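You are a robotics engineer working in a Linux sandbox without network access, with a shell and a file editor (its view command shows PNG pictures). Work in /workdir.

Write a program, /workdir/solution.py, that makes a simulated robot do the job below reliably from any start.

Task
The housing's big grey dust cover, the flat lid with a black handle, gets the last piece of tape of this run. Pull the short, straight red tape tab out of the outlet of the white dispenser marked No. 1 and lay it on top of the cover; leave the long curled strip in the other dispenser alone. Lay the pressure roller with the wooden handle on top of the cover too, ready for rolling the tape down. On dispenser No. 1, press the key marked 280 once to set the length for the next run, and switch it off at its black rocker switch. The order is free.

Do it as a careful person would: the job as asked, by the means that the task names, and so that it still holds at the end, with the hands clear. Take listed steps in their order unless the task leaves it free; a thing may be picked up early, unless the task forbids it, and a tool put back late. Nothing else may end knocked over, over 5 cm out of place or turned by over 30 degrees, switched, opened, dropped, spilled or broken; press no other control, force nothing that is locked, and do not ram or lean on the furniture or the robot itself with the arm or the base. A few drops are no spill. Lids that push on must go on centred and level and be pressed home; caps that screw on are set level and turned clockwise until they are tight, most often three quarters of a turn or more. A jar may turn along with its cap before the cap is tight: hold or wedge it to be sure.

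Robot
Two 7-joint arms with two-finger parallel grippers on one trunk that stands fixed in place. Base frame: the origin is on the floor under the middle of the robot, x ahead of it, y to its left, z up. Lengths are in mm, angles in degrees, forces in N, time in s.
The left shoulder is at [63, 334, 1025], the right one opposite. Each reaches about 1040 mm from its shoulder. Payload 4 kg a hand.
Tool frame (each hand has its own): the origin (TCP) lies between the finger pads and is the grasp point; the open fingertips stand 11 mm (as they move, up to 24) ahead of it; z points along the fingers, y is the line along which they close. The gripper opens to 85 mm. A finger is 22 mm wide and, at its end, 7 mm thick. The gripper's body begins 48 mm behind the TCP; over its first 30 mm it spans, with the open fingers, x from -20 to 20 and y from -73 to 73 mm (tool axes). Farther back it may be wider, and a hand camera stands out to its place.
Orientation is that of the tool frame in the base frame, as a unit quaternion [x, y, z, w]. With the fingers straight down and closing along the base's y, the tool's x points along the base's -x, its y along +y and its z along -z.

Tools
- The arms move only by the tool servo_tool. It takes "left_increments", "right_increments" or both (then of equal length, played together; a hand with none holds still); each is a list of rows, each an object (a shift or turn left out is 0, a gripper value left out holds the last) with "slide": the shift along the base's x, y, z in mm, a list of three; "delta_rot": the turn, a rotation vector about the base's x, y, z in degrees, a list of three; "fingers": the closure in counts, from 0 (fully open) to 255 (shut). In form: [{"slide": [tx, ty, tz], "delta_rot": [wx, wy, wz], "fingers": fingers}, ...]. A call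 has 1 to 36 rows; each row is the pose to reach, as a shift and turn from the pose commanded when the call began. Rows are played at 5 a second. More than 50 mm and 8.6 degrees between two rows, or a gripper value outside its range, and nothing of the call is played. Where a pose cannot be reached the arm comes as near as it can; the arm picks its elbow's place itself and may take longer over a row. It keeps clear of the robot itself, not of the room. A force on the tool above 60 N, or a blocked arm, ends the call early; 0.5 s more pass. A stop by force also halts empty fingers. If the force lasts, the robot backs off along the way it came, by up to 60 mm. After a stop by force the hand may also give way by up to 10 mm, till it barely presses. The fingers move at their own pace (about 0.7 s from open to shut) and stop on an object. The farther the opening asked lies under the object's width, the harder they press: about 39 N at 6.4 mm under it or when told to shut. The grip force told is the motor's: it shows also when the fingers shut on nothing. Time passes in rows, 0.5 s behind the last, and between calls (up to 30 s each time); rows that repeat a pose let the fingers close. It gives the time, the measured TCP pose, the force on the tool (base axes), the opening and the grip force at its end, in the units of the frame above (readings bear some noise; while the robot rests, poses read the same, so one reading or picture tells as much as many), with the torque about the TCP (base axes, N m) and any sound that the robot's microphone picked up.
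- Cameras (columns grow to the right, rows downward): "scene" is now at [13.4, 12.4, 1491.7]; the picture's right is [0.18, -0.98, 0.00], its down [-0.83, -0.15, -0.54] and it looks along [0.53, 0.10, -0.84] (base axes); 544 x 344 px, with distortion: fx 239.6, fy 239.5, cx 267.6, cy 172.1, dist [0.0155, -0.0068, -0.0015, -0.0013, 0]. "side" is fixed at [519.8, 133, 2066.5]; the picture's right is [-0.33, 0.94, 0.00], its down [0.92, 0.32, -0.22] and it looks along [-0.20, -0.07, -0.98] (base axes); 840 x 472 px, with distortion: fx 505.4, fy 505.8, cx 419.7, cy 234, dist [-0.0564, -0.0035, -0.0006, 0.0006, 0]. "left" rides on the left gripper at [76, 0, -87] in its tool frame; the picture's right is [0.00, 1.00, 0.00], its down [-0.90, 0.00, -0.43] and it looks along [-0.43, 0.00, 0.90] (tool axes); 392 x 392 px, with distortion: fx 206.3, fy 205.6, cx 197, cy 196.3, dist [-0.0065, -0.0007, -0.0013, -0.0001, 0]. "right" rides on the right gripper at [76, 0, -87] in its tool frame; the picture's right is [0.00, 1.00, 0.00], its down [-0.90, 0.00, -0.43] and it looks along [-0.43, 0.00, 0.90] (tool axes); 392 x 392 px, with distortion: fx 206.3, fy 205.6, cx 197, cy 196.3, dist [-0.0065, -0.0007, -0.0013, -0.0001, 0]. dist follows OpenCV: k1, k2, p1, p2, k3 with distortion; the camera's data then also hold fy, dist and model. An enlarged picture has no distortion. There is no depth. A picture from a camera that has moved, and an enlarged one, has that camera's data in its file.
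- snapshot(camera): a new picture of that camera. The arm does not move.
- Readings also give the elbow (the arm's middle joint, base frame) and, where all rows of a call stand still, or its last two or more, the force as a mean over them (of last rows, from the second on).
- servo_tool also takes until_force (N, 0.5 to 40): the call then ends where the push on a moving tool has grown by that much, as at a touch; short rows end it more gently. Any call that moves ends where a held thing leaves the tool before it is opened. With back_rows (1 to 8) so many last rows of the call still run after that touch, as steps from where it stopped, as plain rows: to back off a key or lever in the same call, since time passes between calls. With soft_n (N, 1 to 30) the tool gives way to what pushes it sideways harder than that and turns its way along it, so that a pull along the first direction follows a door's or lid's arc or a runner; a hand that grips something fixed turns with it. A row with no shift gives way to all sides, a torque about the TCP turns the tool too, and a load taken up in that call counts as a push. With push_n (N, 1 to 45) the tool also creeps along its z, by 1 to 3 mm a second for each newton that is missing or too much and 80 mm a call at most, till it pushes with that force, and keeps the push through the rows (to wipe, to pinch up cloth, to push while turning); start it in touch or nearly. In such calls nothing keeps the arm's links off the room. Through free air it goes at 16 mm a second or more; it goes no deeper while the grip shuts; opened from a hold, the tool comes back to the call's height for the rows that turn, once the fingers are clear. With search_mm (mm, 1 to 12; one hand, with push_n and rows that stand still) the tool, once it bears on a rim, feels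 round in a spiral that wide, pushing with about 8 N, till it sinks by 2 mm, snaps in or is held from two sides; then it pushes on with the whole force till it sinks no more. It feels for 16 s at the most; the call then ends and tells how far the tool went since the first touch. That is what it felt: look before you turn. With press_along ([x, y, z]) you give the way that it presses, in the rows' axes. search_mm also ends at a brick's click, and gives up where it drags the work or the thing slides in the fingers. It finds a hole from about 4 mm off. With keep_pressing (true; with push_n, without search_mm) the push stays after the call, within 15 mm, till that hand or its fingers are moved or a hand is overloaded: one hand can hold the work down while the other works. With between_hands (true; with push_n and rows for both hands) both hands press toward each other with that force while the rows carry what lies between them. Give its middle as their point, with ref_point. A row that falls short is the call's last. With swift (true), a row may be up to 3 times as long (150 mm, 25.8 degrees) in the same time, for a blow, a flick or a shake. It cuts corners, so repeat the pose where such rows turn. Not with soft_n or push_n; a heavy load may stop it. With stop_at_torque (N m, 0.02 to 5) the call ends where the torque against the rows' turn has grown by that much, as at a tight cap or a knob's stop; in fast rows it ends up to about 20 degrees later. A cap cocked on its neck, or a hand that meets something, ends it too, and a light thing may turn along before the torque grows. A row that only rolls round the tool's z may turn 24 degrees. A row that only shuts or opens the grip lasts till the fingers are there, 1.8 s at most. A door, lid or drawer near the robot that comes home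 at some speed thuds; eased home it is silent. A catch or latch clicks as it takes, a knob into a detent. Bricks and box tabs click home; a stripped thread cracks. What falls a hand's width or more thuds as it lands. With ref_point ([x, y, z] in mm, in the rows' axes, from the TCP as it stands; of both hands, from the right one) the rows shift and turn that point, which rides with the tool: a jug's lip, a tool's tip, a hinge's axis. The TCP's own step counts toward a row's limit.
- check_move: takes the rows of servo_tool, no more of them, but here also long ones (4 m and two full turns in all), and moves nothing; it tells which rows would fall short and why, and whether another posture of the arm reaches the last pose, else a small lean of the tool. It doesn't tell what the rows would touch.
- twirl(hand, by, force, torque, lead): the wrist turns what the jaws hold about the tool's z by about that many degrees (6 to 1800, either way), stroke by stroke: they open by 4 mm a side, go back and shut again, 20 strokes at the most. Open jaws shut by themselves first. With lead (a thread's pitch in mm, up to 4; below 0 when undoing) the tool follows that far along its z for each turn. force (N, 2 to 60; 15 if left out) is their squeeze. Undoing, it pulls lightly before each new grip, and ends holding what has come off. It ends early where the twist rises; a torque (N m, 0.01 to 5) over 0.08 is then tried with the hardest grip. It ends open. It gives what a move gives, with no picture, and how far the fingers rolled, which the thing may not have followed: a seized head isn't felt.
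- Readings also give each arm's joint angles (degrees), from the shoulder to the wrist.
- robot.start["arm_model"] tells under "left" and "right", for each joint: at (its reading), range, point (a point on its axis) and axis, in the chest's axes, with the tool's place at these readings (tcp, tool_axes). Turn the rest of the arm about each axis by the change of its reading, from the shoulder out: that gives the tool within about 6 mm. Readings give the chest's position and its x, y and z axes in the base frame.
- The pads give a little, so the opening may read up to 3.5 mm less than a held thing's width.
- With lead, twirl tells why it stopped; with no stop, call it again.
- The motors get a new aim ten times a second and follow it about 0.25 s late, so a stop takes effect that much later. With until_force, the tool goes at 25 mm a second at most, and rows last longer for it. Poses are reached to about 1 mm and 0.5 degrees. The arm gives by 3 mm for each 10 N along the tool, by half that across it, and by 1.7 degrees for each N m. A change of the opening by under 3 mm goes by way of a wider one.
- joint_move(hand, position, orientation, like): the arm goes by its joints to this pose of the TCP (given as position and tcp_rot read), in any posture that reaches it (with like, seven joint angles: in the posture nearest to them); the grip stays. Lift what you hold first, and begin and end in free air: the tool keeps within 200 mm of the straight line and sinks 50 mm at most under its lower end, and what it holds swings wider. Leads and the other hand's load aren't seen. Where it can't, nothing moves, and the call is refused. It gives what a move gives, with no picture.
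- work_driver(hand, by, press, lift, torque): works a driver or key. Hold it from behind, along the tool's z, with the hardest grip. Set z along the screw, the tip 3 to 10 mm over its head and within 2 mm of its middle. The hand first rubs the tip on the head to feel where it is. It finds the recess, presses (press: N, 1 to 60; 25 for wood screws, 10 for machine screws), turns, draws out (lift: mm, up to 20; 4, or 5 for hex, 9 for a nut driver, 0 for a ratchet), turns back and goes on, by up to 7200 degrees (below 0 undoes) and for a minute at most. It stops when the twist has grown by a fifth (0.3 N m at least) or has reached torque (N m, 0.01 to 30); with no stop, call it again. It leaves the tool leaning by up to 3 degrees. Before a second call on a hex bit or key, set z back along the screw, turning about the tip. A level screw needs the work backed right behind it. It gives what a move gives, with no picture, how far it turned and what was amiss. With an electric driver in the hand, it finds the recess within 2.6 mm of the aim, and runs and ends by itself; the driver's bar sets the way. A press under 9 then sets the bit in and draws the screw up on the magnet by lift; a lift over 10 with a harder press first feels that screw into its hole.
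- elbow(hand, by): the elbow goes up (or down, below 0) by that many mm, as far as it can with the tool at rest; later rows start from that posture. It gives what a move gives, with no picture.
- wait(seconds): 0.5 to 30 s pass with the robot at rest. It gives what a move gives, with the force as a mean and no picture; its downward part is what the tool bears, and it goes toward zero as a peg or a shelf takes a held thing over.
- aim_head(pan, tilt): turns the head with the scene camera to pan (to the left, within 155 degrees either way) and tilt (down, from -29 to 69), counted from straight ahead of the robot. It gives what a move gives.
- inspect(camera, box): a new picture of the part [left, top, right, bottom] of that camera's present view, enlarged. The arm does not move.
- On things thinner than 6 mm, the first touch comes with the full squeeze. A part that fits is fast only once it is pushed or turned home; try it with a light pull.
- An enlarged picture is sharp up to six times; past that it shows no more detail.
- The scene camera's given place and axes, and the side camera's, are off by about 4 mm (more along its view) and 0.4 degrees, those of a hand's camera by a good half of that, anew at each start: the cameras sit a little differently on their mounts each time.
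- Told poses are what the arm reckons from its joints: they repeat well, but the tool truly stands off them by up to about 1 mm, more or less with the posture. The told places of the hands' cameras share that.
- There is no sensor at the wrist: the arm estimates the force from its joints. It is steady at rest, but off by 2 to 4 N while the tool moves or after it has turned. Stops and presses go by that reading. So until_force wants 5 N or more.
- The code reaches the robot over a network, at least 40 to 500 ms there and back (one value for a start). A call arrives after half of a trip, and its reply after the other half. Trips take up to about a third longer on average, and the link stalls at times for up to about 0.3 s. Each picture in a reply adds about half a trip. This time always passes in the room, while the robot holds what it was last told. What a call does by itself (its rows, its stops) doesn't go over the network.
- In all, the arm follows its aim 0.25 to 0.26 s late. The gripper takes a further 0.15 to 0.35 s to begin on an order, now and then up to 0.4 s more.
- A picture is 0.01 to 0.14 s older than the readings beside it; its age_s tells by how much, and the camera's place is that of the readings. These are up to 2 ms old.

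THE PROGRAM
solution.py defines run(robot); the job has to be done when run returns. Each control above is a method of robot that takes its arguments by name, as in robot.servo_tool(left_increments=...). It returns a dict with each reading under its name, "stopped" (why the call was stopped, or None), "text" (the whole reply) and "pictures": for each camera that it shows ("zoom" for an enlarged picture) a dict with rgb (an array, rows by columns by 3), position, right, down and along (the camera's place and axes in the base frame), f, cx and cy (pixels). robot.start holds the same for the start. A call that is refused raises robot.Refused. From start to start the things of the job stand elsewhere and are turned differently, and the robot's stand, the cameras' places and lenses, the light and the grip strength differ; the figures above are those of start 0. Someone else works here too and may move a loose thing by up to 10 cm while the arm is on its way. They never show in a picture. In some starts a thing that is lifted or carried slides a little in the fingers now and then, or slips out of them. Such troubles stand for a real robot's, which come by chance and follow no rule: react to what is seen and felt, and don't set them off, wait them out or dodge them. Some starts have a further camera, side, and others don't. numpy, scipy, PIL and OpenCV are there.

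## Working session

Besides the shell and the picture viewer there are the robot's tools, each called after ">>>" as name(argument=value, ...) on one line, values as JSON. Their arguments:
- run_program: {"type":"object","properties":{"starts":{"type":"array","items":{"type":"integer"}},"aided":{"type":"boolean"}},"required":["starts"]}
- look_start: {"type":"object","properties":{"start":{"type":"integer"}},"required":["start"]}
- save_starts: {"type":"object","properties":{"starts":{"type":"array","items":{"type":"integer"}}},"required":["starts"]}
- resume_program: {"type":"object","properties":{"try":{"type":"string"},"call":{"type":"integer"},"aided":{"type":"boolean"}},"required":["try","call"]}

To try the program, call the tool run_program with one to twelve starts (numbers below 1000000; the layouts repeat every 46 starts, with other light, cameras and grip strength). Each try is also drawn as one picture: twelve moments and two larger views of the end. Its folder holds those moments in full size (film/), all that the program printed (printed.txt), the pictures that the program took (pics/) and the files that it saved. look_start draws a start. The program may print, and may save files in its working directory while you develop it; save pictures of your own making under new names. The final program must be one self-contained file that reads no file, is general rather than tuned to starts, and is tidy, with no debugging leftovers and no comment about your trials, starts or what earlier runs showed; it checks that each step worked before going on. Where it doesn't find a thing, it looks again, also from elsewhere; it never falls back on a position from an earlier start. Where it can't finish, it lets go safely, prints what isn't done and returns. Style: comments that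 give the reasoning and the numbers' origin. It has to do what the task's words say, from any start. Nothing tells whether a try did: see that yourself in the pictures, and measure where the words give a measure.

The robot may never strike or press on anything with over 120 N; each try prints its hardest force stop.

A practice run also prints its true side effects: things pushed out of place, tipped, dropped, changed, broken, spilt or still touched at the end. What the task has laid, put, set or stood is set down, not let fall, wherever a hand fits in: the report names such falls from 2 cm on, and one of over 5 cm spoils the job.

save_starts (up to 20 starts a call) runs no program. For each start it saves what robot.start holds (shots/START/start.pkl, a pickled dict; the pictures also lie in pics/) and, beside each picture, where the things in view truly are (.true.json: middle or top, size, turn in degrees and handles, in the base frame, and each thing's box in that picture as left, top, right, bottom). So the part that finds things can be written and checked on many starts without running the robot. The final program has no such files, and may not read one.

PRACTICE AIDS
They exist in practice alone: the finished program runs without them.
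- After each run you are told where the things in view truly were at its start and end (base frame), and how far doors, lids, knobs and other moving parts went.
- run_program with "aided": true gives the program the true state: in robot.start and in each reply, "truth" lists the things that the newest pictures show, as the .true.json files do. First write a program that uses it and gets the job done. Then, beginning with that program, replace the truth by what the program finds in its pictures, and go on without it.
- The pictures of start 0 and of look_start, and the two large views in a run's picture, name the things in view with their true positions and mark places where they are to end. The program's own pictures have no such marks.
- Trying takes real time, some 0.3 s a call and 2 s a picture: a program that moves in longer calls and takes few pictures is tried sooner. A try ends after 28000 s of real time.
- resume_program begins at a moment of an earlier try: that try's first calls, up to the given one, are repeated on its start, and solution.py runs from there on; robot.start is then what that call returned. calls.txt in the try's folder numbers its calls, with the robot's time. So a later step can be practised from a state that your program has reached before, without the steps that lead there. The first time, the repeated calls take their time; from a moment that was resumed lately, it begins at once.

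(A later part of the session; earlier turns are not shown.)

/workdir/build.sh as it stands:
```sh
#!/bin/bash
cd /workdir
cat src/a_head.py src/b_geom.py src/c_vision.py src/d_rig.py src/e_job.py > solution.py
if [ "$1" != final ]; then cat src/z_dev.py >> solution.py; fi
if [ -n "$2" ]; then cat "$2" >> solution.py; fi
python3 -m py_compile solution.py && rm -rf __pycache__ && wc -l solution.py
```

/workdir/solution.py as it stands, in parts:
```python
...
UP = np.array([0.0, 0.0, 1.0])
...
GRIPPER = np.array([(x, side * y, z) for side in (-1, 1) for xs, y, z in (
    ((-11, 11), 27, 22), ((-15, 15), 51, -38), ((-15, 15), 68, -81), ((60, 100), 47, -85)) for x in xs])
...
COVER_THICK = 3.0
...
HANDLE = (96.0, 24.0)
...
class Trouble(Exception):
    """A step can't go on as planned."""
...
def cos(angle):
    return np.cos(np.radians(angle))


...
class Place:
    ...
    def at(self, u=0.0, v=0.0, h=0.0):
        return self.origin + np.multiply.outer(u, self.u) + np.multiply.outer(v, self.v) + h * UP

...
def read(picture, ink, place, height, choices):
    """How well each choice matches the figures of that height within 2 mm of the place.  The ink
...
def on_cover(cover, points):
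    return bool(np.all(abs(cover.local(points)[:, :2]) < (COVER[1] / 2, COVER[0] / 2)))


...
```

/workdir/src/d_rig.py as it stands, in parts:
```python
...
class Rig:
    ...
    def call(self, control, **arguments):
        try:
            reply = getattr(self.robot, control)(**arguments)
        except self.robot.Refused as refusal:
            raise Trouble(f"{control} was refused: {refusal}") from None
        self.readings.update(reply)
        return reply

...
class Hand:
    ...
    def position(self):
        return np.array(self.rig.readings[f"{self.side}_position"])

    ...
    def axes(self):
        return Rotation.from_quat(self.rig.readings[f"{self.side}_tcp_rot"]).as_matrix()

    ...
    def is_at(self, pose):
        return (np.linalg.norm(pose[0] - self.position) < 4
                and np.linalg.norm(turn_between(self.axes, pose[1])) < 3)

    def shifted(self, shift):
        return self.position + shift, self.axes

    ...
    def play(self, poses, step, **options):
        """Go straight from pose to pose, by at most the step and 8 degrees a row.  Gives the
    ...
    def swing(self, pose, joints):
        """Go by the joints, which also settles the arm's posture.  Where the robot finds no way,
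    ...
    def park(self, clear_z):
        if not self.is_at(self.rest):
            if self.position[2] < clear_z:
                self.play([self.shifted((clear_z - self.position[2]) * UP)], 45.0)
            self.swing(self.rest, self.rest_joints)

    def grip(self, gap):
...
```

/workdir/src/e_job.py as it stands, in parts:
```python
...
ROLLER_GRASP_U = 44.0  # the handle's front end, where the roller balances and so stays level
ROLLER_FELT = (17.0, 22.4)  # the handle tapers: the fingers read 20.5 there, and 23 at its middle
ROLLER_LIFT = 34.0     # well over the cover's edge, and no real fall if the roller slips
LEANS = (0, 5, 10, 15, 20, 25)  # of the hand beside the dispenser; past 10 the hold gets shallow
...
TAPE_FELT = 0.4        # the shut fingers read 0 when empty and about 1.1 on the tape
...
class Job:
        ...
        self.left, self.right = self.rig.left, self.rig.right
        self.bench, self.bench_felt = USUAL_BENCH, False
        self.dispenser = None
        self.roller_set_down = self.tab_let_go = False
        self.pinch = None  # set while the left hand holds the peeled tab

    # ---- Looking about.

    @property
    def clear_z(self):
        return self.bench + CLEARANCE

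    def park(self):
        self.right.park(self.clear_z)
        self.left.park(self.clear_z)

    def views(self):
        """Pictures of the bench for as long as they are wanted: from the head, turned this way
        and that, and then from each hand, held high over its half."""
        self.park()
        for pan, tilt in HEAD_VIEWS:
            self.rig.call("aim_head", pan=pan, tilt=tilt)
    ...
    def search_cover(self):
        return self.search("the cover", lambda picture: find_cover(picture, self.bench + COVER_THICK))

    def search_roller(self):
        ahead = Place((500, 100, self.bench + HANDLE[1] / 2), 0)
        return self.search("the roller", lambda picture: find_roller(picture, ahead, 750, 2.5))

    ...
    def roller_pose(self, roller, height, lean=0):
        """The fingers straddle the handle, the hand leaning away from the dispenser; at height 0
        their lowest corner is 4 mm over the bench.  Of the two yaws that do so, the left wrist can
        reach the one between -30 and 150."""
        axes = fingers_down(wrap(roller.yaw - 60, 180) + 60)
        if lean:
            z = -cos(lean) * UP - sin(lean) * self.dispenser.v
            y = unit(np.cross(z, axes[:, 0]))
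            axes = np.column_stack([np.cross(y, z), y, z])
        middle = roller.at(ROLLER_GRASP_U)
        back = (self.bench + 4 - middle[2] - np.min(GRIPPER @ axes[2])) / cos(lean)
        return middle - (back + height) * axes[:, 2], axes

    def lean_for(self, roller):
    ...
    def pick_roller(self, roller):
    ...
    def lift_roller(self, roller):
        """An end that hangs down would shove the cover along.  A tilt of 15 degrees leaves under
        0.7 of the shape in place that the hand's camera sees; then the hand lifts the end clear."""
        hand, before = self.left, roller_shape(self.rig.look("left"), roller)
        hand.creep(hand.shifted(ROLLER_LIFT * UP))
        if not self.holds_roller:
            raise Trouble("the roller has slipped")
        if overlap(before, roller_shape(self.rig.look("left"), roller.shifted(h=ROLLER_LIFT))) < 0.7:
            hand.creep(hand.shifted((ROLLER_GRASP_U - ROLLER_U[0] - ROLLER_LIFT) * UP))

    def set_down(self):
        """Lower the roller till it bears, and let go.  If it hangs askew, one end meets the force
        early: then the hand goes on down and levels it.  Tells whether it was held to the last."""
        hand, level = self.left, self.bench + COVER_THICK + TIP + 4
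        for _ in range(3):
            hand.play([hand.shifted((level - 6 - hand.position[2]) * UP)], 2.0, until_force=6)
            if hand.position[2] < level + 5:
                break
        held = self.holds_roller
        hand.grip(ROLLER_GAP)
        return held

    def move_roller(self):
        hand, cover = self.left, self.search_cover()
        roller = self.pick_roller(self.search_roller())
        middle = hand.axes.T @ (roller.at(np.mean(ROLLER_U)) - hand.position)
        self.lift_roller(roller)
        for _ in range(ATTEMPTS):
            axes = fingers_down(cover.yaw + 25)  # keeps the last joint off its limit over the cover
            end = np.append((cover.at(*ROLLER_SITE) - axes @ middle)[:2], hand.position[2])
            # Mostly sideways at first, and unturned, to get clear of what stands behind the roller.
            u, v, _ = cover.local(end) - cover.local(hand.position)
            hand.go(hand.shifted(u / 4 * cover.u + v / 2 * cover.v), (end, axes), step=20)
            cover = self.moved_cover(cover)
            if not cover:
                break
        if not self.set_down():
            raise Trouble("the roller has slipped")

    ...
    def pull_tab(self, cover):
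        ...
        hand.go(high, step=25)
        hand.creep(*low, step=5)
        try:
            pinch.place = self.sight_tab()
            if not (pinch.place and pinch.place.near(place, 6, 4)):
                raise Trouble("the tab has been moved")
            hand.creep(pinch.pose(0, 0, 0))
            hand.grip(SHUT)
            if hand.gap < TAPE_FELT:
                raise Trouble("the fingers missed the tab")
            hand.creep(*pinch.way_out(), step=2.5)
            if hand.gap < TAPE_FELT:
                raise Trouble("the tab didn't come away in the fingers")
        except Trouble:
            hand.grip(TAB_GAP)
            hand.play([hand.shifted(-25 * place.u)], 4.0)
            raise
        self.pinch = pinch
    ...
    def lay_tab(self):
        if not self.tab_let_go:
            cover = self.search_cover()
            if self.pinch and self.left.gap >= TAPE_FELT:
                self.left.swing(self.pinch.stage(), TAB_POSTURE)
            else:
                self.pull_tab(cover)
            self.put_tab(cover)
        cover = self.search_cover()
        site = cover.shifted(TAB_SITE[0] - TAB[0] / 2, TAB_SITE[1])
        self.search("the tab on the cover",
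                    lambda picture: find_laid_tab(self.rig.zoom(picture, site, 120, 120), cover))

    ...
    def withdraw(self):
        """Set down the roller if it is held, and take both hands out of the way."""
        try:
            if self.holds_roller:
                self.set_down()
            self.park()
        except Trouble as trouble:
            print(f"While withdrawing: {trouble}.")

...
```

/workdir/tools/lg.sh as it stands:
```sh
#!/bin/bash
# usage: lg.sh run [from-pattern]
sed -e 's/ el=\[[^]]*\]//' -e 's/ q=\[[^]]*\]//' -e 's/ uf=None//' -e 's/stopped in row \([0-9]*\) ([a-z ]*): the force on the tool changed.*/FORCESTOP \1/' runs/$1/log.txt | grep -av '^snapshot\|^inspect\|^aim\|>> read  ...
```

>>> run_program(starts=[5,10,12,63,65,53], aided=true)

```text
start 5: the program ran to its end; ended at 218 s after 122 calls; force stops 0; side effects: none; picture: runs/027_start5/film.png
truly, at the start (base frame, mm): tape tab middle [361.0, -209.0, 859.0], its own corners [[330.0, -203.0, 856.0], [333.0, -223.0, 856.0], [392.0, -215.0, 860.0], [389.0, -195.0, 860.0]], 100% lying open; dust cover middle [533.0, 409.0, 806.0], turned 91.0 degrees; pressure roller middle [482.0, -55.0, 793.0], turned 0.0 degrees; first dispenser short length key middle [475.0, -252.0, 936.0], slid to -0.0 (shut 0.0, open 2.0); first dispenser power switch middle [412.0, -261.0, 939.0], turned to 7.0 degrees (shut -7.0, open 7.0); first dispenser roller knob middle [408.0, -203.0, 946.0], turned to 70.0 degrees (shut -70.0, open 70.0); first dispenser feed key middle [437.0, -257.0, 936.0], slid to -0.0 (shut 0.0, open 2.0); first dispenser tab length key middle [456.0, -255.0, 936.0], slid to -0.0 (shut 0.0, open 2.0); second dispenser roller knob middle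 [426.0, -343.0, 946.0], turned to 70.0 degrees (shut -70.0, open 70.0); first dispenser long length key middle [494.0, -250.0, 936.0], slid to -0.0 (shut 0.0, open 2.0); first dispenser mode switch middle [548.0, -243.0, 939.0], turned to -7.0 degrees (shut -7.0, open 7.0); second dispenser power switch middle [430.0, -401.0, 939.0], turned to 7.0 degrees (shut -7.0, open 7.0); second dispenser feed key middle [455.0, -397.0, 936.0], slid to -0.0 (shut 0.0, open 2.0); second dispenser tab length key middle [474.0, -395.0, 936.0], slid to -0.0 (shut 0.0, open 2.0); first dispenser reel hub middle [565.0, -188.0, 910.0], turned to 0.0 degrees (shut 0.0, open 360.0); second dispenser short length key middle [493.0, -392.0, 936.0], slid to -0.0 (shut 0.0, open 2.0)
truly, at the end (base frame, mm): tape tab middle [444.0, 297.0, 784.0], its own corners [[414.0, 305.0, 784.0], [415.0, 285.0, 784.0], [474.0, 289.0, 784.0], [473.0, 309.0, 784.0]], 100% lying open; dust cover middle [533.0, 409.0, 806.0], turned 91.0 degrees; pressure roller middle [530.0, 184.0, 797.0], turned -151.0 degrees; first dispenser short length key middle [475.0, -252.0, 936.0], slid to -0.0 (shut 0.0, open 2.0); first dispenser power switch middle [412.0, -261.0, 939.0], turned to -7.0 degrees (shut -7.0, open 7.0); second dispenser power switch middle [430.0, -401.0, 939.0], turned to 7.0 degrees (shut -7.0, open 7.0); second dispenser roller knob middle [426.0, -343.0, 946.0], turned to 70.0 degrees (shut -70.0, open 70.0); second dispenser feed key middle [455.0, -397.0, 936.0], slid to -0.0 (shut 0.0, open 2.0); second dispenser tab length key middle [474.0, -395.0, 936.0], slid to -0.0 (shut 0.0, open 2.0); second dispenser short length key middle [493.0, -392.0, 936.0], slid to -0.0 (shut 0.0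, open 2.0); second dispenser long length key middle [512.0, -390.0, 936.0], slid to -0.0 (shut 0.0, open 2.0); first dispenser feed key middle [437.0, -257.0, 936.0], slid to -0.0 (shut 0.0, open 2.0); first dispenser tab length key middle [456.0, -255.0, 936.0], slid to -0.0 (shut 0.0, open 2.0); first dispenser roller knob middle [408.0, -203.0, 946.0], turned to 70.0 degrees (shut -70.0, open 70.0); second dispenser mode switch middle [566.0, -383.0, 939.0], turned to -7.0 degrees (shut -7.0, open 7.0); first dispenser long length key middle [494.0, -250.0, 936.0], slid to -0.0 (shut 0.0, open 2.0)
truly, parts that move: first dispenser short length key slides from 0 (shut) to 2 (open) mm: -0 at the start, -0 to -0 on the way, -0 at the end; first dispenser power switch turns from -7 (shut) to 7 (open) degrees: 7 at the start, -7 to 7 on the way, -7 at the end; first dispenser roller knob turns from -70 (shut) to 70 (open) degrees: 70 at the start, 70 to 70 on the way, 70 at the end; first dispenser feed key slides from 0 (shut) to 2 (open) mm: -0 at the start, -0 to -0 on the way, -0 at the end; first dispenser tab length key slides from 0 (shut) to 2 (open) mm: -0 at the start, -0 to -0 on the way, -0 at the end; second dispenser roller knob turns from -70 (shut) to 70 (open) degrees: 70 at the start, 70 to 70 on the way, 70 at the end; first dispenser long length key slides from 0 (shut) to 2 (open) mm: -0 at the start, -0 to -0 on the way, -0 at the end; first dispenser mode switch turns from -7 (shut) to 7 (open) degrees: -7 at the start, -7 to -7 on the way, -7 at the end
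All done.

start 10: the program ran to its end; ended at 260 s after 139 calls; force stops 0; side effects: none; picture: runs/027_start10/film.png
truly, at the start (base frame, mm): tape tab middle [411.0, -209.0, 859.0], its own corners [[380.0, -203.0, 856.0], [383.0, -223.0, 856.0], [442.0, -215.0, 860.0], [439.0, -195.0, 860.0]], 100% lying open; dust cover middle [599.0, 393.0, 805.0], turned 96.0 degrees; pressure roller middle [532.0, -55.0, 793.0], turned 0.0 degrees; first dispenser short length key middle [525.0, -252.0, 936.0], slid to -0.0 (shut 0.0, open 2.0); first dispenser power switch middle [462.0, -261.0, 939.0], turned to 7.0 degrees (shut -7.0, open 7.0); first dispenser roller knob middle [458.0, -203.0, 946.0], turned to 70.0 degrees (shut -70.0, open 70.0); first dispenser feed key middle [487.0, -257.0, 936.0], slid to -0.0 (shut 0.0, open 2.0); second dispenser roller knob middle [476.0, -343.0, 946.0], turned to 70.0 degrees (shut -70.0, open 70.0); first dispenser tab length key middle [506.0, -255.0, 936.0], slid to -0.0 (shut 0.0, open 2.0); first dispenser long length key middle [544.0, -250.0, 936.0], slid to -0.0 (shut 0.0, open 2.0); second dispenser power switch middle [480.0, -401.0, 939.0], turned to 7.0 degrees (shut -7.0, open 7.0); second dispenser feed key middle [505.0, -397.0, 936.0], slid to -0.0 (shut 0.0, open 2.0); second dispenser tab length key middle [524.0, -395.0, 936.0], slid to -0.0 (shut 0.0, open 2.0); first dispenser mode switch middle [598.0, -243.0, 939.0], turned to -7.0 degrees (shut -7.0, open 7.0); second dispenser short length key middle [543.0, -392.0, 936.0], slid to -0.0 (shut 0.0, open 2.0); second dispenser long length key middle [562.0, -390.0, 936.0], slid to -0.0 (shut 0.0, open 2.0)
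truly, at the end (base frame, mm): tape tab middle [522.0, 270.0, 783.0], its own corners [[491.0, 275.0, 783.0], [495.0, 256.0, 783.0], [554.0, 265.0, 783.0], [550.0, 285.0, 783.0]], 100% lying open; dust cover middle [599.0, 393.0, 805.0], turned 96.0 degrees; pressure roller middle [606.0, 161.0, 796.0], turned 31.0 degrees; first dispenser short length key middle [525.0, -252.0, 936.0], slid to -0.0 (shut 0.0, open 2.0); first dispenser power switch middle [462.0, -261.0, 939.0], turned to -7.0 degrees (shut -7.0, open 7.0); second dispenser power switch middle [480.0, -401.0, 939.0], turned to 7.0 degrees (shut -7.0, open 7.0); second dispenser roller knob middle [476.0, -343.0, 946.0], turned to 70.0 degrees (shut -70.0, open 70.0); second dispenser feed key middle [505.0, -397.0, 936.0], slid to -0.0 (shut 0.0, open 2.0); second dispenser tab length key middle [524.0, -395.0, 936.0], slid to -0.0 (shut 0.0, open 2.0); second dispenser short length key middle [543.0, -392.0, 936.0], slid to -0.0 (shut 0.0, open 2.0); first dispenser feed key middle [487.0, -257.0, 936.0], slid to -0.0 (shut 0.0, open 2.0); second dispenser long length key middle [562.0, -390.0, 936.0], slid to -0.0 (shut 0.0, open 2.0); first dispenser roller knob middle [458.0, -203.0, 946.0], turned to 70.0 degrees (shut -70.0, open 70.0); first dispenser tab length key middle [506.0, -255.0, 936.0], slid to -0.0 (shut 0.0, open 2.0); first dispenser long length key middle [544.0, -250.0, 936.0], slid to -0.0 (shut 0.0, open 2.0); second dispenser mode switch middle [616.0, -383.0, 939.0], turned to -7.0 degrees (shut -7.0, open 7.0)
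truly, parts that move: first dispenser short length key slides from 0 (shut) to 2 (open) mm: -0 at the start, -0 to -0 on the way, -0 at the end; first dispenser power switch turns from -7 (shut) to 7 (open) degrees: 7 at the start, -7 to 7 on the way, -7 at the end; first dispenser roller knob turns from -70 (shut) to 70 (open) degrees: 70 at the start, 70 to 70 on the way, 70 at the end; first dispenser feed key slides from 0 (shut) to 2 (open) mm: -0 at the start, -0 to -0 on the way, -0 at the end; second dispenser roller knob turns from -70 (shut) to 70 (open) degrees: 70 at the start, 70 to 70 on the way, 70 at the end; first dispenser tab length key slides from 0 (shut) to 2 (open) mm: -0 at the start, -0 to -0 on the way, -0 at the end; first dispenser long length key slides from 0 (shut) to 2 (open) mm: -0 at the start, -0 to -0 on the way, -0 at the end; second dispenser power switch turns from -7 (shut) to 7 (open) degrees: 7 at the start, 7 to 7 on the way, 7 at the end
While trying to lay the roller on the cover: the roller has slipped.
All done.

start 12: the program ran to its end; ended at 206 s after 116 calls; force stops 0; side effects: none; picture: runs/027_start12/film.png
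truly, at the start (base frame, mm): tape tab middle [411.0, -159.0, 859.0], its own corners [[380.0, -153.0, 856.0], [383.0, -173.0, 856.0], [442.0, -165.0, 860.0], [439.0, -145.0, 860.0]], 100% lying open; dust cover middle [583.0, 458.0, 805.0], turned 97.0 degrees; pressure roller middle [532.0, -5.0, 793.0], turned 0.0 degrees; first dispenser short length key middle [525.0, -202.0, 936.0], slid to -0.0 (shut 0.0, open 2.0); first dispenser power switch middle [462.0, -211.0, 939.0], turned to 7.0 degrees (shut -7.0, open 7.0); first dispenser roller knob middle [458.0, -153.0, 946.0], turned to 70.0 degrees (shut -70.0, open 70.0); first dispenser feed key middle [487.0, -207.0, 936.0], slid to -0.0 (shut 0.0, open 2.0); first dispenser tab length key middle [506.0, -205.0, 936.0], slid to -0.0 (shut 0.0, open 2.0); second dispenser roller knob middle [476.0, -293.0, 946.0], turned to 70.0 degrees (shut -70.0, open 70.0); first dispenser long length key middle [544.0, -200.0, 936.0], slid to -0.0 (shut 0.0, open 2.0); second dispenser power switch middle [480.0, -351.0, 939.0], turned to 7.0 degrees (shut -7.0, open 7.0); first dispenser mode switch middle [598.0, -193.0, 939.0], turned to -7.0 degrees (shut -7.0, open 7.0); second dispenser feed key middle [505.0, -347.0, 936.0], slid to -0.0 (shut 0.0, open 2.0); second dispenser tab length key middle [524.0, -345.0, 936.0], slid to -0.0 (shut 0.0, open 2.0); second dispenser short length key middle [543.0, -342.0, 936.0], slid to -0.0 (shut 0.0, open 2.0); first dispenser reel hub middle [615.0, -138.0, 910.0], turned to 0.0 degrees (shut 0.0, open 360.0)
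truly, at the end (base frame, mm): tape tab middle [512.0, 333.0, 783.0], its own corners [[483.0, 340.0, 783.0], [485.0, 321.0, 783.0], [541.0, 325.0, 783.0], [540.0, 345.0, 783.0]], 100% lying open; dust cover middle [583.0, 458.0, 805.0], turned 97.0 degrees; pressure roller middle [606.0, 225.0, 796.0], turned 35.0 degrees; first dispenser short length key middle [525.0, -202.0, 936.0], slid to -0.0 (shut 0.0, open 2.0); first dispenser power switch middle [462.0, -211.0, 939.0], turned to -7.0 degrees (shut -7.0, open 7.0); second dispenser power switch middle [480.0, -351.0, 939.0], turned to 7.0 degrees (shut -7.0, open 7.0); second dispenser roller knob middle [476.0, -293.0, 946.0], turned to 70.0 degrees (shut -70.0, open 70.0); second dispenser feed key middle [505.0, -347.0, 936.0], slid to -0.0 (shut 0.0, open 2.0); second dispenser tab length key middle [524.0, -345.0, 936.0], slid to -0.0 (shut 0.0, open 2.0); second dispenser short length key middle [543.0, -342.0, 936.0], slid to -0.0 (shut 0.0, open 2.0); second dispenser long length key middle [562.0, -340.0, 936.0], slid to -0.0 (shut 0.0, open 2.0); first dispenser feed key middle [487.0, -207.0, 936.0], slid to -0.0 (shut 0.0, open 2.0); first dispenser tab length key middle [506.0, -205.0, 936.0], slid to -0.0 (shut 0.0, open 2.0); first dispenser roller knob middle [458.0, -153.0, 946.0], turned to 70.0 degrees (shut -70.0, open 70.0); second dispenser mode switch middle [616.0, -333.0, 939.0], turned to -7.0 degrees (shut -7.0, open 7.0); first dispenser long length key middle [544.0, -200.0, 936.0], slid to -0.0 (shut 0.0, open 2.0)
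truly, parts that move: first dispenser short length key slides from 0 (shut) to 2 (open) mm: -0 at the start, -0 to -0 on the way, -0 at the end; first dispenser power switch turns from -7 (shut) to 7 (open) degrees: 7 at the start, -7 to 7 on the way, -7 at the end; first dispenser roller knob turns from -70 (shut) to 70 (open) degrees: 70 at the start, 70 to 70 on the way, 70 at the end; first dispenser feed key slides from 0 (shut) to 2 (open) mm: -0 at the start, -0 to -0 on the way, -0 at the end; first dispenser tab length key slides from 0 (shut) to 2 (open) mm: -0 at the start, -0 to -0 on the way, -0 at the end; second dispenser roller knob turns from -70 (shut) to 70 (open) degrees: 70 at the start, 70 to 70 on the way, 70 at the end; first dispenser long length key slides from 0 (shut) to 2 (open) mm: -0 at the start, -0 to -0 on the way, -0 at the end; second dispenser power switch turns from -7 (shut) to 7 (open) degrees: 7 at the start, 7 to 7 on the way, 7 at the end
All done.

start 63: the program ran to its end; ended at 250 s after 122 calls; force stops 0; side effects: none; picture: runs/027_start63/film.png
truly, at the start (base frame, mm): tape tab middle [361.0, -209.0, 859.0], its own corners [[330.0, -203.0, 856.0], [333.0, -223.0, 856.0], [392.0, -215.0, 860.0], [389.0, -195.0, 860.0]], 100% lying open; dust cover middle [570.0, 350.0, 806.0], turned -90.0 degrees; pressure roller middle [476.0, -61.0, 793.0], turned -179.0 degrees; first dispenser short length key middle [475.0, -252.0, 936.0], slid to -0.0 (shut 0.0, open 2.0); first dispenser power switch middle [412.0, -261.0, 939.0], turned to 7.0 degrees (shut -7.0, open 7.0); first dispenser roller knob middle [408.0, -203.0, 946.0], turned to 70.0 degrees (shut -70.0, open 70.0);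 first dispenser feed key middle [437.0, -257.0, 936.0], slid to -0.0 (shut 0.0, open 2.0); first dispenser tab length key middle [456.0, -255.0, 936.0], slid to -0.0 (shut 0.0, open 2.0); second dispenser roller knob middle [426.0, -343.0, 946.0], turned to 70.0 degrees (shut -70.0, open 70.0); first dispenser long length key middle [494.0, -250.0, 936.0], slid to -0.0 (shut 0.0, open 2.0); second dispenser power switch middle [430.0, -401.0, 939.0], turned to 7.0 degrees (shut -7.0, open 7.0); first dispenser mode switch middle [548.0, -243.0, 939.0], turned to -7.0 degrees (shut -7.0, open 7.0); second dispenser feed key middle [455.0, -397.0, 936.0], slid to -0.0 (shut 0.0, open 2.0); second dispenser tab length key middle [474.0, -395.0, 936.0], slid to -0.0 (shut 0.0, open 2.0); second dispenser short length key middle [493.0, -392.0, 936.0], slid to -0.0 (shut 0.0, open 2.0); second dispenser long length key middle [512.0, -390.0, 936.0], slid to -0.0 (shut 0.0, open 2.0)
truly, at the end (base frame, mm): tape tab middle [486.0, 238.0, 783.0], its own corners [[457.0, 247.0, 783.0], [457.0, 227.0, 783.0], [513.0, 227.0, 783.0], [515.0, 247.0, 783.0]], 100% lying open; dust cover middle [570.0, 350.0, 806.0], turned -90.0 degrees; pressure roller middle [566.0, 121.0, 796.0], turned -156.0 degrees; first dispenser short length key middle [475.0, -252.0, 936.0], slid to -0.0 (shut 0.0, open 2.0); first dispenser power switch middle [412.0, -261.0, 939.0], turned to -7.0 degrees (shut -7.0, open 7.0); second dispenser power switch middle [430.0, -401.0, 939.0], turned to 7.0 degrees (shut -7.0, open 7.0); second dispenser roller knob middle [426.0, -343.0, 946.0], turned to 70.0 degrees (shut -70.0, open 70.0); second dispenser feed key middle [455.0, -397.0, 936.0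], slid to -0.0 (shut 0.0, open 2.0); second dispenser tab length key middle [474.0, -395.0, 936.0], slid to -0.0 (shut 0.0, open 2.0); second dispenser short length key middle [493.0, -392.0, 936.0], slid to -0.0 (shut 0.0, open 2.0); second dispenser long length key middle [512.0, -390.0, 936.0], slid to -0.0 (shut 0.0, open 2.0); first dispenser feed key middle [437.0, -257.0, 936.0], slid to -0.0 (shut 0.0, open 2.0); first dispenser tab length key middle [456.0, -255.0, 936.0], slid to -0.0 (shut 0.0, open 2.0); first dispenser roller knob middle [408.0, -203.0, 946.0], turned to 70.0 degrees (shut -70.0, open 70.0); second dispenser mode switch middle [566.0, -383.0, 939.0], turned to -7.0 degrees (shut -7.0, open 7.0); first dispenser long length key middle [494.0, -250.0, 936.0], slid to -0.0 (shut 0.0, open 2.0)
truly, parts that move: first dispenser short length key slides from 0 (shut) to 2 (open) mm: -0 at the start, -0 to -0 on the way, -0 at the end; first dispenser power switch turns from -7 (shut) to 7 (open) degrees: 7 at the start, -7 to 7 on the way, -7 at the end; first dispenser roller knob turns from -70 (shut) to 70 (open) degrees: 70 at the start, 70 to 70 on the way, 70 at the end; first dispenser feed key slides from 0 (shut) to 2 (open) mm: -0 at the start, -0 to -0 on the way, -0 at the end; first dispenser tab length key slides from 0 (shut) to 2 (open) mm: -0 at the start, -0 to -0 on the way, -0 at the end; second dispenser roller knob turns from -70 (shut) to 70 (open) degrees: 70 at the start, 70 to 70 on the way, 70 at the end; first dispenser long length key slides from 0 (shut) to 2 (open) mm: -0 at the start, -0 to -0 on the way, -0 at the end; second dispenser power switch turns from -7 (shut) to 7 (open) degrees: 7 at the start, 7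 to 7 on the way, 7 at the end
All done.

start 65: the program ran to its end; ended at 225 s after 117 calls; force stops 0; side effects: none; picture: runs/027_start65/film.png
truly, at the start (base frame, mm): tape tab middle [411.0, -209.0, 859.0], its own corners [[380.0, -203.0, 856.0], [383.0, -223.0, 856.0], [442.0, -215.0, 860.0], [439.0, -195.0, 860.0]], 100% lying open; dust cover middle [620.0, 350.0, 806.0], turned -90.0 degrees; pressure roller middle [521.0, -52.0, 793.0], turned 2.0 degrees; first dispenser short length key middle [525.0, -252.0, 936.0], slid to -0.0 (shut 0.0, open 2.0); first dispenser power switch middle [462.0, -261.0, 939.0], turned to 7.0 degrees (shut -7.0, open 7.0); first dispenser roller knob middle [458.0, -203.0, 946.0], turned to 70.0 degrees (shut -70.0, open 70.0); first dispenser feed key middle [487.0, -257.0, 936.0], slid to -0.0 (shut 0.0, open 2.0); first dispenser tab length key middle [506.0, -255.0, 936.0], slid to -0.0 (shut 0.0, open 2.0); second dispenser roller knob middle [476.0, -343.0, 946.0], turned to 70.0 degrees (shut -70.0, open 70.0); first dispenser long length key middle [544.0, -250.0, 936.0], slid to -0.0 (shut 0.0, open 2.0); first dispenser mode switch middle [598.0, -243.0, 939.0], turned to -7.0 degrees (shut -7.0, open 7.0); second dispenser power switch middle [480.0, -401.0, 939.0], turned to 7.0 degrees (shut -7.0, open 7.0); second dispenser feed key middle [505.0, -397.0, 936.0], slid to -0.0 (shut 0.0, open 2.0); first tape dispenser middle [533.0, -209.0, 857.0], turned -82.0 degrees; second dispenser tab length key middle [524.0, -395.0, 936.0], slid to -0.0 (shut 0.0, open 2.0); first dispenser reel hub middle [615.0, -188.0, 910.0], turned to 0.0 degrees (shut 0.0, open 360.0)
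truly, at the end (base frame, mm): tape tab middle [524.0, 228.0, 783.0], its own corners [[496.0, 238.0, 783.0], [496.0, 218.0, 783.0], [551.0, 216.0, 783.0], [554.0, 236.0, 783.0]], 100% lying open; dust cover middle [620.0, 350.0, 806.0], turned -90.0 degrees; pressure roller middle [605.0, 111.0, 796.0], turned 26.0 degrees; first dispenser short length key middle [525.0, -252.0, 936.0], slid to -0.0 (shut 0.0, open 2.0); first dispenser power switch middle [462.0, -261.0, 939.0], turned to -7.0 degrees (shut -7.0, open 7.0); second dispenser power switch middle [480.0, -401.0, 939.0], turned to 7.0 degrees (shut -7.0, open 7.0); second dispenser roller knob middle [476.0, -343.0, 946.0], turned to 70.0 degrees (shut -70.0, open 70.0); second dispenser feed key middle [505.0, -397.0, 936.0], slid to -0.0 (shut 0.0, open 2.0); second dispenser tab length key middle [524.0, -395.0, 936.0], slid to -0.0 (shut 0.0, open 2.0); second dispenser short length key middle [543.0, -392.0, 936.0], slid to -0.0 (shut 0.0, open 2.0); first dispenser feed key middle [487.0, -257.0, 936.0], slid to -0.0 (shut 0.0, open 2.0); second dispenser long length key middle [562.0, -390.0, 936.0], slid to -0.0 (shut 0.0, open 2.0); first dispenser roller knob middle [458.0, -203.0, 946.0], turned to 70.0 degrees (shut -70.0, open 70.0); first dispenser tab length key middle [506.0, -255.0, 936.0], slid to -0.0 (shut 0.0, open 2.0); first dispenser long length key middle [544.0, -250.0, 936.0], slid to -0.0 (shut 0.0, open 2.0); second dispenser mode switch middle [616.0, -383.0, 939.0], turned to -7.0 degrees (shut -7.0, open 7.0)
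truly, parts that move: first dispenser short length key slides from 0 (shut) to 2 (open) mm: -0 at the start, -0 to -0 on the way, -0 at the end; first dispenser power switch turns from -7 (shut) to 7 (open) degrees: 7 at the start, -7 to 7 on the way, -7 at the end; first dispenser roller knob turns from -70 (shut) to 70 (open) degrees: 70 at the start, 70 to 70 on the way, 70 at the end; first dispenser feed key slides from 0 (shut) to 2 (open) mm: -0 at the start, -0 to -0 on the way, -0 at the end; first dispenser tab length key slides from 0 (shut) to 2 (open) mm: -0 at the start, -0 to -0 on the way, -0 at the end; second dispenser roller knob turns from -70 (shut) to 70 (open) degrees: 70 at the start, 70 to 70 on the way, 70 at the end; first dispenser long length key slides from 0 (shut) to 2 (open) mm: -0 at the start, -0 to -0 on the way, -0 at the end; first dispenser mode switch turns from -7 (shut) to 7 (open) degrees: -7 at the start, -7 to -7 on the way, -7 at the end
All done.

start 53: the program ran to its end; ended at 214 s after 116 calls; force stops 0; side effects: none; picture: runs/027_start53/film.png
truly, at the start (base frame, mm): tape tab middle [361.0, -259.0, 859.0], its own corners [[330.0, -253.0, 856.0], [333.0, -273.0, 856.0], [392.0, -265.0, 860.0], [389.0, -245.0, 860.0]], 100% lying open; dust cover middle [554.0, 344.0, 806.0], turned 95.0 degrees; pressure roller middle [482.0, -105.0, 793.0], turned 0.0 degrees; first dispenser short length key middle [475.0, -302.0, 936.0], slid to -0.0 (shut 0.0, open 2.0); first dispenser power switch middle [412.0, -311.0, 939.0], turned to 7.0 degrees (shut -7.0, open 7.0); first dispenser roller knob middle [408.0, -253.0, 946.0], turned to 70.0 degrees (shut -70.0, open 70.0); first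 dispenser feed key middle [437.0, -307.0, 936.0], slid to -0.0 (shut 0.0, open 2.0); first dispenser tab length key middle [456.0, -305.0, 936.0], slid to -0.0 (shut 0.0, open 2.0); first dispenser long length key middle [494.0, -300.0, 936.0], slid to -0.0 (shut 0.0, open 2.0); second dispenser roller knob middle [426.0, -393.0, 946.0], turned to 70.0 degrees (shut -70.0, open 70.0); first dispenser mode switch middle [548.0, -293.0, 939.0], turned to -7.0 degrees (shut -7.0, open 7.0); first dispenser reel hub middle [565.0, -238.0, 910.0], turned to 0.0 degrees (shut 0.0, open 360.0); second dispenser power switch middle [430.0, -451.0, 939.0], turned to 7.0 degrees (shut -7.0, open 7.0); first tape dispenser middle [483.0, -259.0, 857.0], turned -82.0 degrees; second dispenser feed key middle [455.0, -447.0, 936.0], slid to -0.0 (shut 0.0, open 2.0); second dispenser tab length key middle [474.0, -445.0, 936.0], slid to -0.0 (shut 0.0, open 2.0)
truly, at the end (base frame, mm): tape tab middle [474.0, 227.0, 784.0], its own corners [[444.0, 235.0, 784.0], [446.0, 215.0, 784.0], [502.0, 218.0, 784.0], [503.0, 238.0, 784.0]], 100% lying open; dust cover middle [554.0, 344.0, 806.0], turned 95.0 degrees; pressure roller middle [560.0, 116.0, 797.0], turned 31.0 degrees; first dispenser short length key middle [475.0, -302.0, 936.0], slid to -0.0 (shut 0.0, open 2.0); first dispenser power switch middle [412.0, -311.0, 939.0], turned to -7.0 degrees (shut -7.0, open 7.0); second dispenser roller knob middle [426.0, -393.0, 946.0], turned to 70.0 degrees (shut -70.0, open 70.0); second dispenser power switch middle [430.0, -451.0, 939.0], turned to 7.0 degrees (shut -7.0, open 7.0); second dispenser feed key middle [455.0, -447.0, 936.0], slid to -0.0 (shut 0.0, open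 2.0); second dispenser tab length key middle [474.0, -445.0, 936.0], slid to -0.0 (shut 0.0, open 2.0); first dispenser feed key middle [437.0, -307.0, 936.0], slid to -0.0 (shut 0.0, open 2.0); second dispenser short length key middle [493.0, -442.0, 936.0], slid to -0.0 (shut 0.0, open 2.0); first dispenser roller knob middle [408.0, -253.0, 946.0], turned to 70.0 degrees (shut -70.0, open 70.0); first dispenser tab length key middle [456.0, -305.0, 936.0], slid to -0.0 (shut 0.0, open 2.0); second dispenser long length key middle [512.0, -440.0, 936.0], slid to -0.0 (shut 0.0, open 2.0); first dispenser long length key middle [494.0, -300.0, 936.0], slid to -0.0 (shut 0.0, open 2.0); second dispenser mode switch middle [566.0, -433.0, 939.0], turned to -7.0 degrees (shut -7.0, open 7.0)
truly, parts that move: first dispenser short length key slides from 0 (shut) to 2 (open) mm: -0 at the start, -0 to -0 on the way, -0 at the end; first dispenser power switch turns from -7 (shut) to 7 (open) degrees: 7 at the start, -7 to 7 on the way, -7 at the end; first dispenser roller knob turns from -70 (shut) to 70 (open) degrees: 70 at the start, 70 to 70 on the way, 70 at the end; first dispenser feed key slides from 0 (shut) to 2 (open) mm: -0 at the start, -0 to -0 on the way, -0 at the end; first dispenser tab length key slides from 0 (shut) to 2 (open) mm: -0 at the start, -0 to -0 on the way, -0 at the end; first dispenser long length key slides from 0 (shut) to 2 (open) mm: -0 at the start, -0 to -0 on the way, -0 at the end; second dispenser roller knob turns from -70 (shut) to 70 (open) degrees: 70 at the start, 70 to 70 on the way, 70 at the end; first dispenser mode switch turns from -7 (shut) to 7 (open) degrees: -7 at the start, -7 to -7 on the way, -7 at the end
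All done.
```

```bash
cd /workdir && for s in 5 10 12 63 65 53; do echo == $s; tools/lg.sh 027_start$s | grep -a "TRUE pressure\|overlap\|lean_for\|!!\|stopped\|left the\|find_roller" | cut -c1-110 | tr '\n' '|' | sed -e 's/   TRUE pressure roller //g' -e 's/   >> //g' -e 's/\.0//g'; echo; done; tools/lg.sh 027_start10 | awk '/overlap|slipped/{c++} /lean_for/{f=1} f&&c<2' | sed -n 1,26p
```

```text
== 5
([482, -55, 793], 0, 0)|find_roller -> P([451.2, -51.4, 791.6],-0.3)|find_roller -> P([448.2, -55.1, 791.6],0.5)|lean_for -> 0|([475, -4, 793], -32, 0)|find_roller -> P([445.5, 13.3, 791.6],-31.6)|lean_for -> 0|([474, -5, 793], -31, 0)|([474, -5, 827], -31, 0)|overlap -> 0.98|([530, 184, 827], -151, 0)|([530, 184, 828], -151, 0)|([531, 184, 827], -151, 0)|([531, 184, 797], -151, 0)|([530, 184, 797], -151, 0)|find_roller -> P([564, 204.5, 791.6],-152.2)|find_roller -> P([564.3, 204.8, 791.6],-151.2)|!! All done.|
== 10
([532, -55, 793], 0, 0)|find_roller -> P([501.2, -55, 791.9],-0.3)|find_roller -> P([499.8, -55.9, 791.9],0.4)|lean_for -> 0|([529, -53, 803], 3, 6)|!! While trying to lay the roller on the cover: the roller has slipped.|([538, -57, 793], 6, 0)|t=101.3 servo left n=5 p=[545.5, -55.7, 872.8] F=[0.3, 1.3, 3.9] gap=0 gf=17.2 stopped in row 3 (left hand):|find_roller -> P([505, -59.1, 791.9],5.2)|find_roller -> P([507.2, -60.6, 791.9],6.1)|lean_for -> 0|([525, -24, 793], -16, 0)|find_roller -> P([494.7, -15.7, 791.9],-15.9)|lean_for -> 0|([525, -23, 793], -16, 0)|([525, -23, 828], -16, 0)|overlap -> 0.96|([606, 162, 827], 30, 0)|([606, 161, 827], 31, 0)|([606, 161, 796], 31, 0)|find_roller -> P([580.4, 145.6, 791.9],29.8)|find_roller -> P([579.2, 145, 791.9],30.5)|!! All done.|
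== 12
([532, -5, 793], 0, 0)|find_roller -> P([510, -8.8, 792.3],-0.6)|find_roller -> P([499, -7.1, 792.3],0.2)|lean_for -> 0|([532, -7, 793], 1, 0)|([533, -7, 828], 1, 0)|([533, -7, 827], 1, 0)|overlap -> 0.95|([606, 225, 827], 35, 0)|([607, 225, 796], 35, 0)|([606, 225, 796], 35, 0)|find_roller -> P([590.6, 204, 792.3],33.5)|find_roller -> P([591.6, 205.1, 792.3],33.5)|!! All done.|
== 63
([476, -61, 793], -179, 0)|find_roller -> P([521.2, -60.4, 790.7],-178.5)|find_roller -> P([510.2, -60.5, 790.7],-178.9)|lean_for -> 0|([496, -79, 793], 170, 0)|find_roller -> P([530.8, -87, 790.7],170.5)|lean_for -> 10|([496, -80, 793], 170, 0)|([495, -79, 827], 170, 0)|([495, -79, 828], 170, 0)|overlap -> 0.96|([567, 120, 826], -155, 10)|([567, 120, 827], -155, 10)|([568, 121, 798], -155, 10)|([566, 121, 796], -156, 0)|find_roller -> P([609.1, 136.6, 790.7],-156.7)|find_roller -> P([609.4, 137.1, 790.7],-157.5)|!! All done.|
== 65
([521, -52, 793], 2, 0)|find_roller -> P([489.9, -56.9, 791.8],2.1)|find_roller -> P([486.4, -56.1, 791.8],1.9)|lean_for -> 0|([521, -55, 793], 3, 0)|([521, -54, 828], 3, 0)|([521, -54, 827], 3, 0)|overlap -> 0.99|([604, 111, 827], 26, 0)|([605, 111, 796], 26, 0)|find_roller -> P([577.1, 93.4, 791.8],25)|find_roller -> P([578.1, 93.7, 791.8],25)|!! All done.|
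== 53
([482, -105, 793], 0, 0)|find_roller -> P([452.5, -98.9, 791.6],-0.4)|find_roller -> P([452, -105.3, 791.6],0.1)|lean_for -> 0|([481, -105, 827], 0, 0)|([482, -105, 827], 0, 0)|overlap -> 0.93|([559, 116, 828], 31, 0)|([559, 116, 828], 31, 1)|([560, 116, 797], 31, 1)|([560, 116, 797], 31, 0)|find_roller -> P([536.3, 106.7, 791.6],30.9)|find_roller -> P([536.6, 107.4, 791.6],31.2)|!! All done.|
   >> lean_for -> 0
t=84.7 servo left n=1 p=[543.9, -55.4, 996.1] F=[0.7, -1.4, 0.3] gap=40.5 gf=0.0  
t=89.8 servo left n=22 uf=12.0 p=[544.3, -55.2, 889.2] F=[-0.9, -0.2, -0.4] gap=40.5 gf=0.0  
t=92.0 servo left n=7 uf=12.0 p=[543.1, -55.5, 855.7] F=[-0.1, 0.2, 0.0] gap=40.5 gf=0.0  
t=95.8 servo left n=13 uf=12.0 p=[544.4, -55.7, 806.6] F=[-0.3, 1.6, 1.5] gap=40.5 gf=0.0  
t=97.3 servo left n=1 p=[544.2, -55.4, 806.2] F=[-0.9, 1.3, 0.8] gap=20.0 gf=24.8  
   TRUE pressure roller ([529.0, -53.0, 803.0], 3.0, 6)
t=100.2 servo left n=9 uf=12.0 p=[544.2, -55.5, 840.5] F=[-0.2, -0.2, -1.0] gap=20.5 gf=0.1  
!! While trying to lay the roller on the cover: the roller has slipped.
   TRUE pressure roller ([538.0, -57.0, 793.0], 6.0, 0)
t=101.3 servo left n=5 p=[545.5, -55.7, 872.8] F=[0.3, 1.3, 3.9] gap=0.0 gf=17.2 stopped in row 3 (left hand): the held thing left the tool; the commanded pose is now the
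t=104.7 joint left n=0 p=[329.5, 330.2, 1220.0] F=[1.5, 0.8, -0.3] gap=0.0 gf=17.2  
   >> find_cover -> P([595.9, 393.6, 782.9],6.5)
   >> find_roller -> P([505.0, -59.1, 791.9],5.2)
t=109.8 servo left n=1 p=[329.9, 329.9, 1219.9] F=[1.6, 0.4, -0.5] gap=40.0 gf=0.0  
t=113.5 servo left n=14 p=[548.9, -55.0, 995.8] F=[0.7, 0.2, -0.2] gap=40.0 gf=0.0  
   >> find_roller -> P([507.2, -60.6, 791.9],6.1)
   >> lean_for -> 0
t=114.8 servo left n=1 p=[550.9, -55.9, 995.6] F=[1.1, -0.7, -0.4] gap=40.0 gf=0.1  
t=119.9 servo left n=22 uf=12.0 p=[550.9, -56.1, 886.0] F=[-0.3, 0.4, 0.1] gap=40.0 gf=0.1  
   TRUE pressure roller ([525.0, -24.0, 793.0], -16.0, 0)
t=121.8 servo left n=6 uf=12.0 p=[551.2, -55.9, 855.8] F=[0.4, -0.7, 0.9] gap=40.0 gf=0.0  
t=124.5 servo left n=8 p=[551.4, -55.4, 997.1] F=[1.3, 0.8, 0.8] gap=40.0 gf=0.0  
   >> find_roller -> P([494.7, -15.7, 791.9],-15.9)
   >> lean_for -> 0
t=126.2 servo left n=3 p=[535.6, -28.6, 994.1] F=[-0.9, 0.1, 0.8] gap=40.0 gf=0.0  
```

```bash
cd /workdir && python3 - <<'E'
def sub(path, old, new, n=1):
    s=open(path).read()
    assert s.count(old)==n,(path,old,s.count(old))
    open(path,'w').write(s.replace(old,new))
sub('src/d_rig.py','''    @property
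    def squeeze(self):
        return self.rig.readings[f"{self.side}_grip_force"]

''','''    def holds(self, thickness):
        """Whether the fingers press (with 5 N, a third of the weakest grip) on something at least
        that thick.  While a thing slides the force drops, and they take 0.7 s to close up again."""
        def pressing():
            return self.rig.readings[f"{self.side}_grip_force"] > 5

        if self.gap >= thickness and not pressing():
            self.rig.call("wait", seconds=1.0)
        return self.gap >= thickness and pressing()

''')
sub('src/d_rig.py','''        if not self.is_at(self.rest):
            if self.position[2] < clear_z:
                self.play([self.shifted((clear_z - self.position[2]) * UP)], 45.0)
            self.swing(self.rest, self.rest_joints)
''','''        """Straight up first, and again if a thing that left the fingers has ended that early."""
        for _ in range(3):
            if self.position[2] < clear_z - 5:
                self.play([self.shifted((clear_z - self.position[2]) * UP)], 45.0)
        if not self.is_at(self.rest):
            self.swing(self.rest, self.rest_joints)
''')
sub('src/e_job.py','''    @property
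    def holds_roller(self):
        """Even its neck is 6 mm thick, and the weakest grip is well over 5 N."""
        return self.left.gap > 4 and self.left.squeeze > 5

''','')
sub('src/e_job.py','''        if not self.holds_roller:
''','''        if not hand.holds(NECK_FELT):
''')
sub('src/e_job.py','held = self.holds_roller','held = hand.holds(NECK_FELT)')
sub('src/e_job.py','if self.holds_roller:','if self.left.holds(NECK_FELT):')
sub('src/e_job.py','''ROLLER_LIFT = 34.0''','''NECK_FELT = 4.0        # what they still read on its thinnest part, the 6 mm neck
ROLLER_LIFT = 34.0''')
sub('src/e_job.py','''        middle = roller.at(ROLLER_GRASP_U)
        back = (self.bench + 4 - middle[2] - np.min(GRIPPER @ axes[2])) / cos(lean)
        return middle - (back + height) * axes[:, 2], axes
''','''        back = (4 - HANDLE[1] / 2 - np.min(GRIPPER @ axes[2])) / cos(lean)
        return roller.at(ROLLER_GRASP_U) - (back + height) * axes[:, 2], axes
''')
sub('src/e_job.py','''their lowest corner is 4 mm over the bench.  Of the two yaws that do so, the left wrist can
        reach the one between -30 and 150."""''','''their lowest corner is 4 mm over what it lies on.  Of the two yaws that do so, the left wrist
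        can reach the one between -30 and 150."""''')
sub('src/e_job.py','''        hand, cover = self.left, self.search_cover()
        roller = self.pick_roller(self.search_roller())
''','''        hand, cover, roller = self.left, self.search_cover(), self.search_roller()
        if on_cover(cover, [roller.at(ROLLER_GRASP_U)]):  # as after a slip
            roller = roller.shifted(h=COVER_THICK)
        roller = self.pick_roller(roller)
''')
sub('src/e_job.py','''            if hand.gap < TAPE_FELT:
                raise Trouble("the fingers missed the tab")''','''            if not hand.holds(TAPE_FELT):
                raise Trouble("the fingers missed the tab")''')
sub('src/e_job.py','''            if hand.gap < TAPE_FELT:
                raise Trouble("the tab didn't come''','''            if not hand.holds(TAPE_FELT):
                raise Trouble("the tab didn't come''')
sub('src/e_job.py','''            if hand.gap < TAPE_FELT:
                self.pinch, self''','''            if not hand.holds(TAPE_FELT):
                self.pinch, self''')
sub('src/e_job.py','self.left.gap >= TAPE_FELT','self.left.holds(TAPE_FELT)',2)
E
./build.sh final; sed -n '/def pull_tab/,$p' solution.py; awk 'length>102' solution.py | wc -l; awk '{ if (length>m) m=length } END {print m}' solution.py
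```

```text
1061 solution.py
    def pull_tab(self, cover):
        hand, place = self.left, self.sight_tab()
        if not place:
            raise Trouble("no short, straight tab stands out of the outlet")
        self.park()
        hand.grip(TAB_GAP)
        hand.swing(Pinch(place, TAB_SKEWS[0]).stage(), TAB_POSTURE)
        for pinch in (Pinch(place, skew) for skew in TAB_SKEWS):
            if hand.can_reach([*pinch.way_in(), pinch.pose(0, 0, 0), *pinch.way_out(),
                               *pinch.way_over(cover)]):
                break
        else:
            raise Trouble("the tab is out of reach")
        high, *low = pinch.way_in()
        hand.go(high, step=25)
        hand.creep(*low, step=5)
        try:
            pinch.place = self.sight_tab()
            if not (pinch.place and pinch.place.near(place, 6, 4)):
                raise Trouble("the tab has been moved")
            hand.creep(pinch.pose(0, 0, 0))
            hand.grip(SHUT)
            if not hand.holds(TAPE_FELT):
                raise Trouble("the fingers missed the tab")
            hand.creep(*pinch.way_out(), step=2.5)
            if not hand.holds(TAPE_FELT):
                raise Trouble("the tab didn't come away in the fingers")
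        except Trouble:
            hand.grip(TAB_GAP)
            hand.play([hand.shifted(-25 * place.u)], 4.0)
            raise
        self.pinch = pinch
        self.right.park(self.clear_z)

    def release_tab(self, way_off):
        """The lower pad sticks to the glue: opened by degrees, it peels off gently."""
        for gap in (10, 20, 30, 45):
            self.left.grip(gap)
        self.left.play(way_off, 5.0)

    def put_tab(self, cover):
        hand, pinch = self.left, self.pinch
        hand.go(*pinch.way_over(cover), step=25)
        for _ in range(ATTEMPTS):
            cover = self.moved_cover(cover) or cover
            for site in (cover.shifted(*TAB_SITE, yaw=yaw) for yaw in LAY_YAWS):
                if hand.can_reach(pinch.way_down(site) + pinch.way_off(site)):
                    break
            else:
                raise Trouble("the cover is out of reach")
            high, *low = pinch.way_down(site)
            hand.go(high, step=25)
            hand.play(low, 3.0, until_force=GUARD)
            self.release_tab(pinch.way_off(site))
            hand.grip(SHUT)
            if not hand.holds(TAPE_FELT):
                self.pinch, self.tab_let_go = None, True
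                return
        raise Trouble("the tab stays on the fingers")

    def lay_tab(self):
        if not self.tab_let_go:
            cover = self.search_cover()
            if self.pinch and self.left.holds(TAPE_FELT):
                self.left.swing(self.pinch.stage(), TAB_POSTURE)
            else:
                self.pull_tab(cover)
            self.put_tab(cover)
        cover = self.search_cover()
        site = cover.shifted(TAB_SITE[0] - TAB[0] / 2, TAB_SITE[1])
        self.search("the tab on the cover",
                    lambda picture: find_laid_tab(self.rig.zoom(picture, site, 120, 120), cover))

    def return_tab(self):
        """A tab that can't be laid goes back onto its shelf, the way it came off."""
        if self.pinch and self.left.holds(TAPE_FELT):
            self.left.swing(self.pinch.stage(), TAB_POSTURE)
            self.left.play(self.pinch.way_out()[::-1], 5.0, until_force=GUARD)
            self.release_tab([self.left.shifted(-25 * self.pinch.place.u)])

    # ---- The whole.

    def withdraw(self):
        """Set down the roller if it is held, and take both hands out of the way."""
        try:
            if self.left.holds(NECK_FELT):
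                self.set_down()
            self.park()
        except Trouble as trouble:
            print(f"While withdrawing: {trouble}.")

    def attempt(self, name, step):
        for _ in range(ATTEMPTS):
            try:
                step()
                return True
            except Trouble as trouble:
                print(f"While trying to {name}: {trouble}.")
                self.withdraw()
        return False


def run(robot):
    job = Job(robot)
    # The key only works while the dispenser is on.  The roller is checked once more at the end,
    # since the hand with the tab passes close to it.
    steps = [("press the key 280", job.set_length),
             ("switch the dispenser off", job.switch_off),
             ("lay the roller on the cover", job.lay_roller),
             ("lay the tab on the cover", job.lay_tab),
             ("lay the roller on the cover", job.lay_roller)]
    done = {name: job.attempt(name, step) for name, step in steps}
    job.attempt("put back the tab", job.return_tab)
    job.withdraw()
    missing = [name for name in done if not done[name]]
    print(f"Not done: {'; '.join(missing)}." if missing else "All done.")
5
108
```

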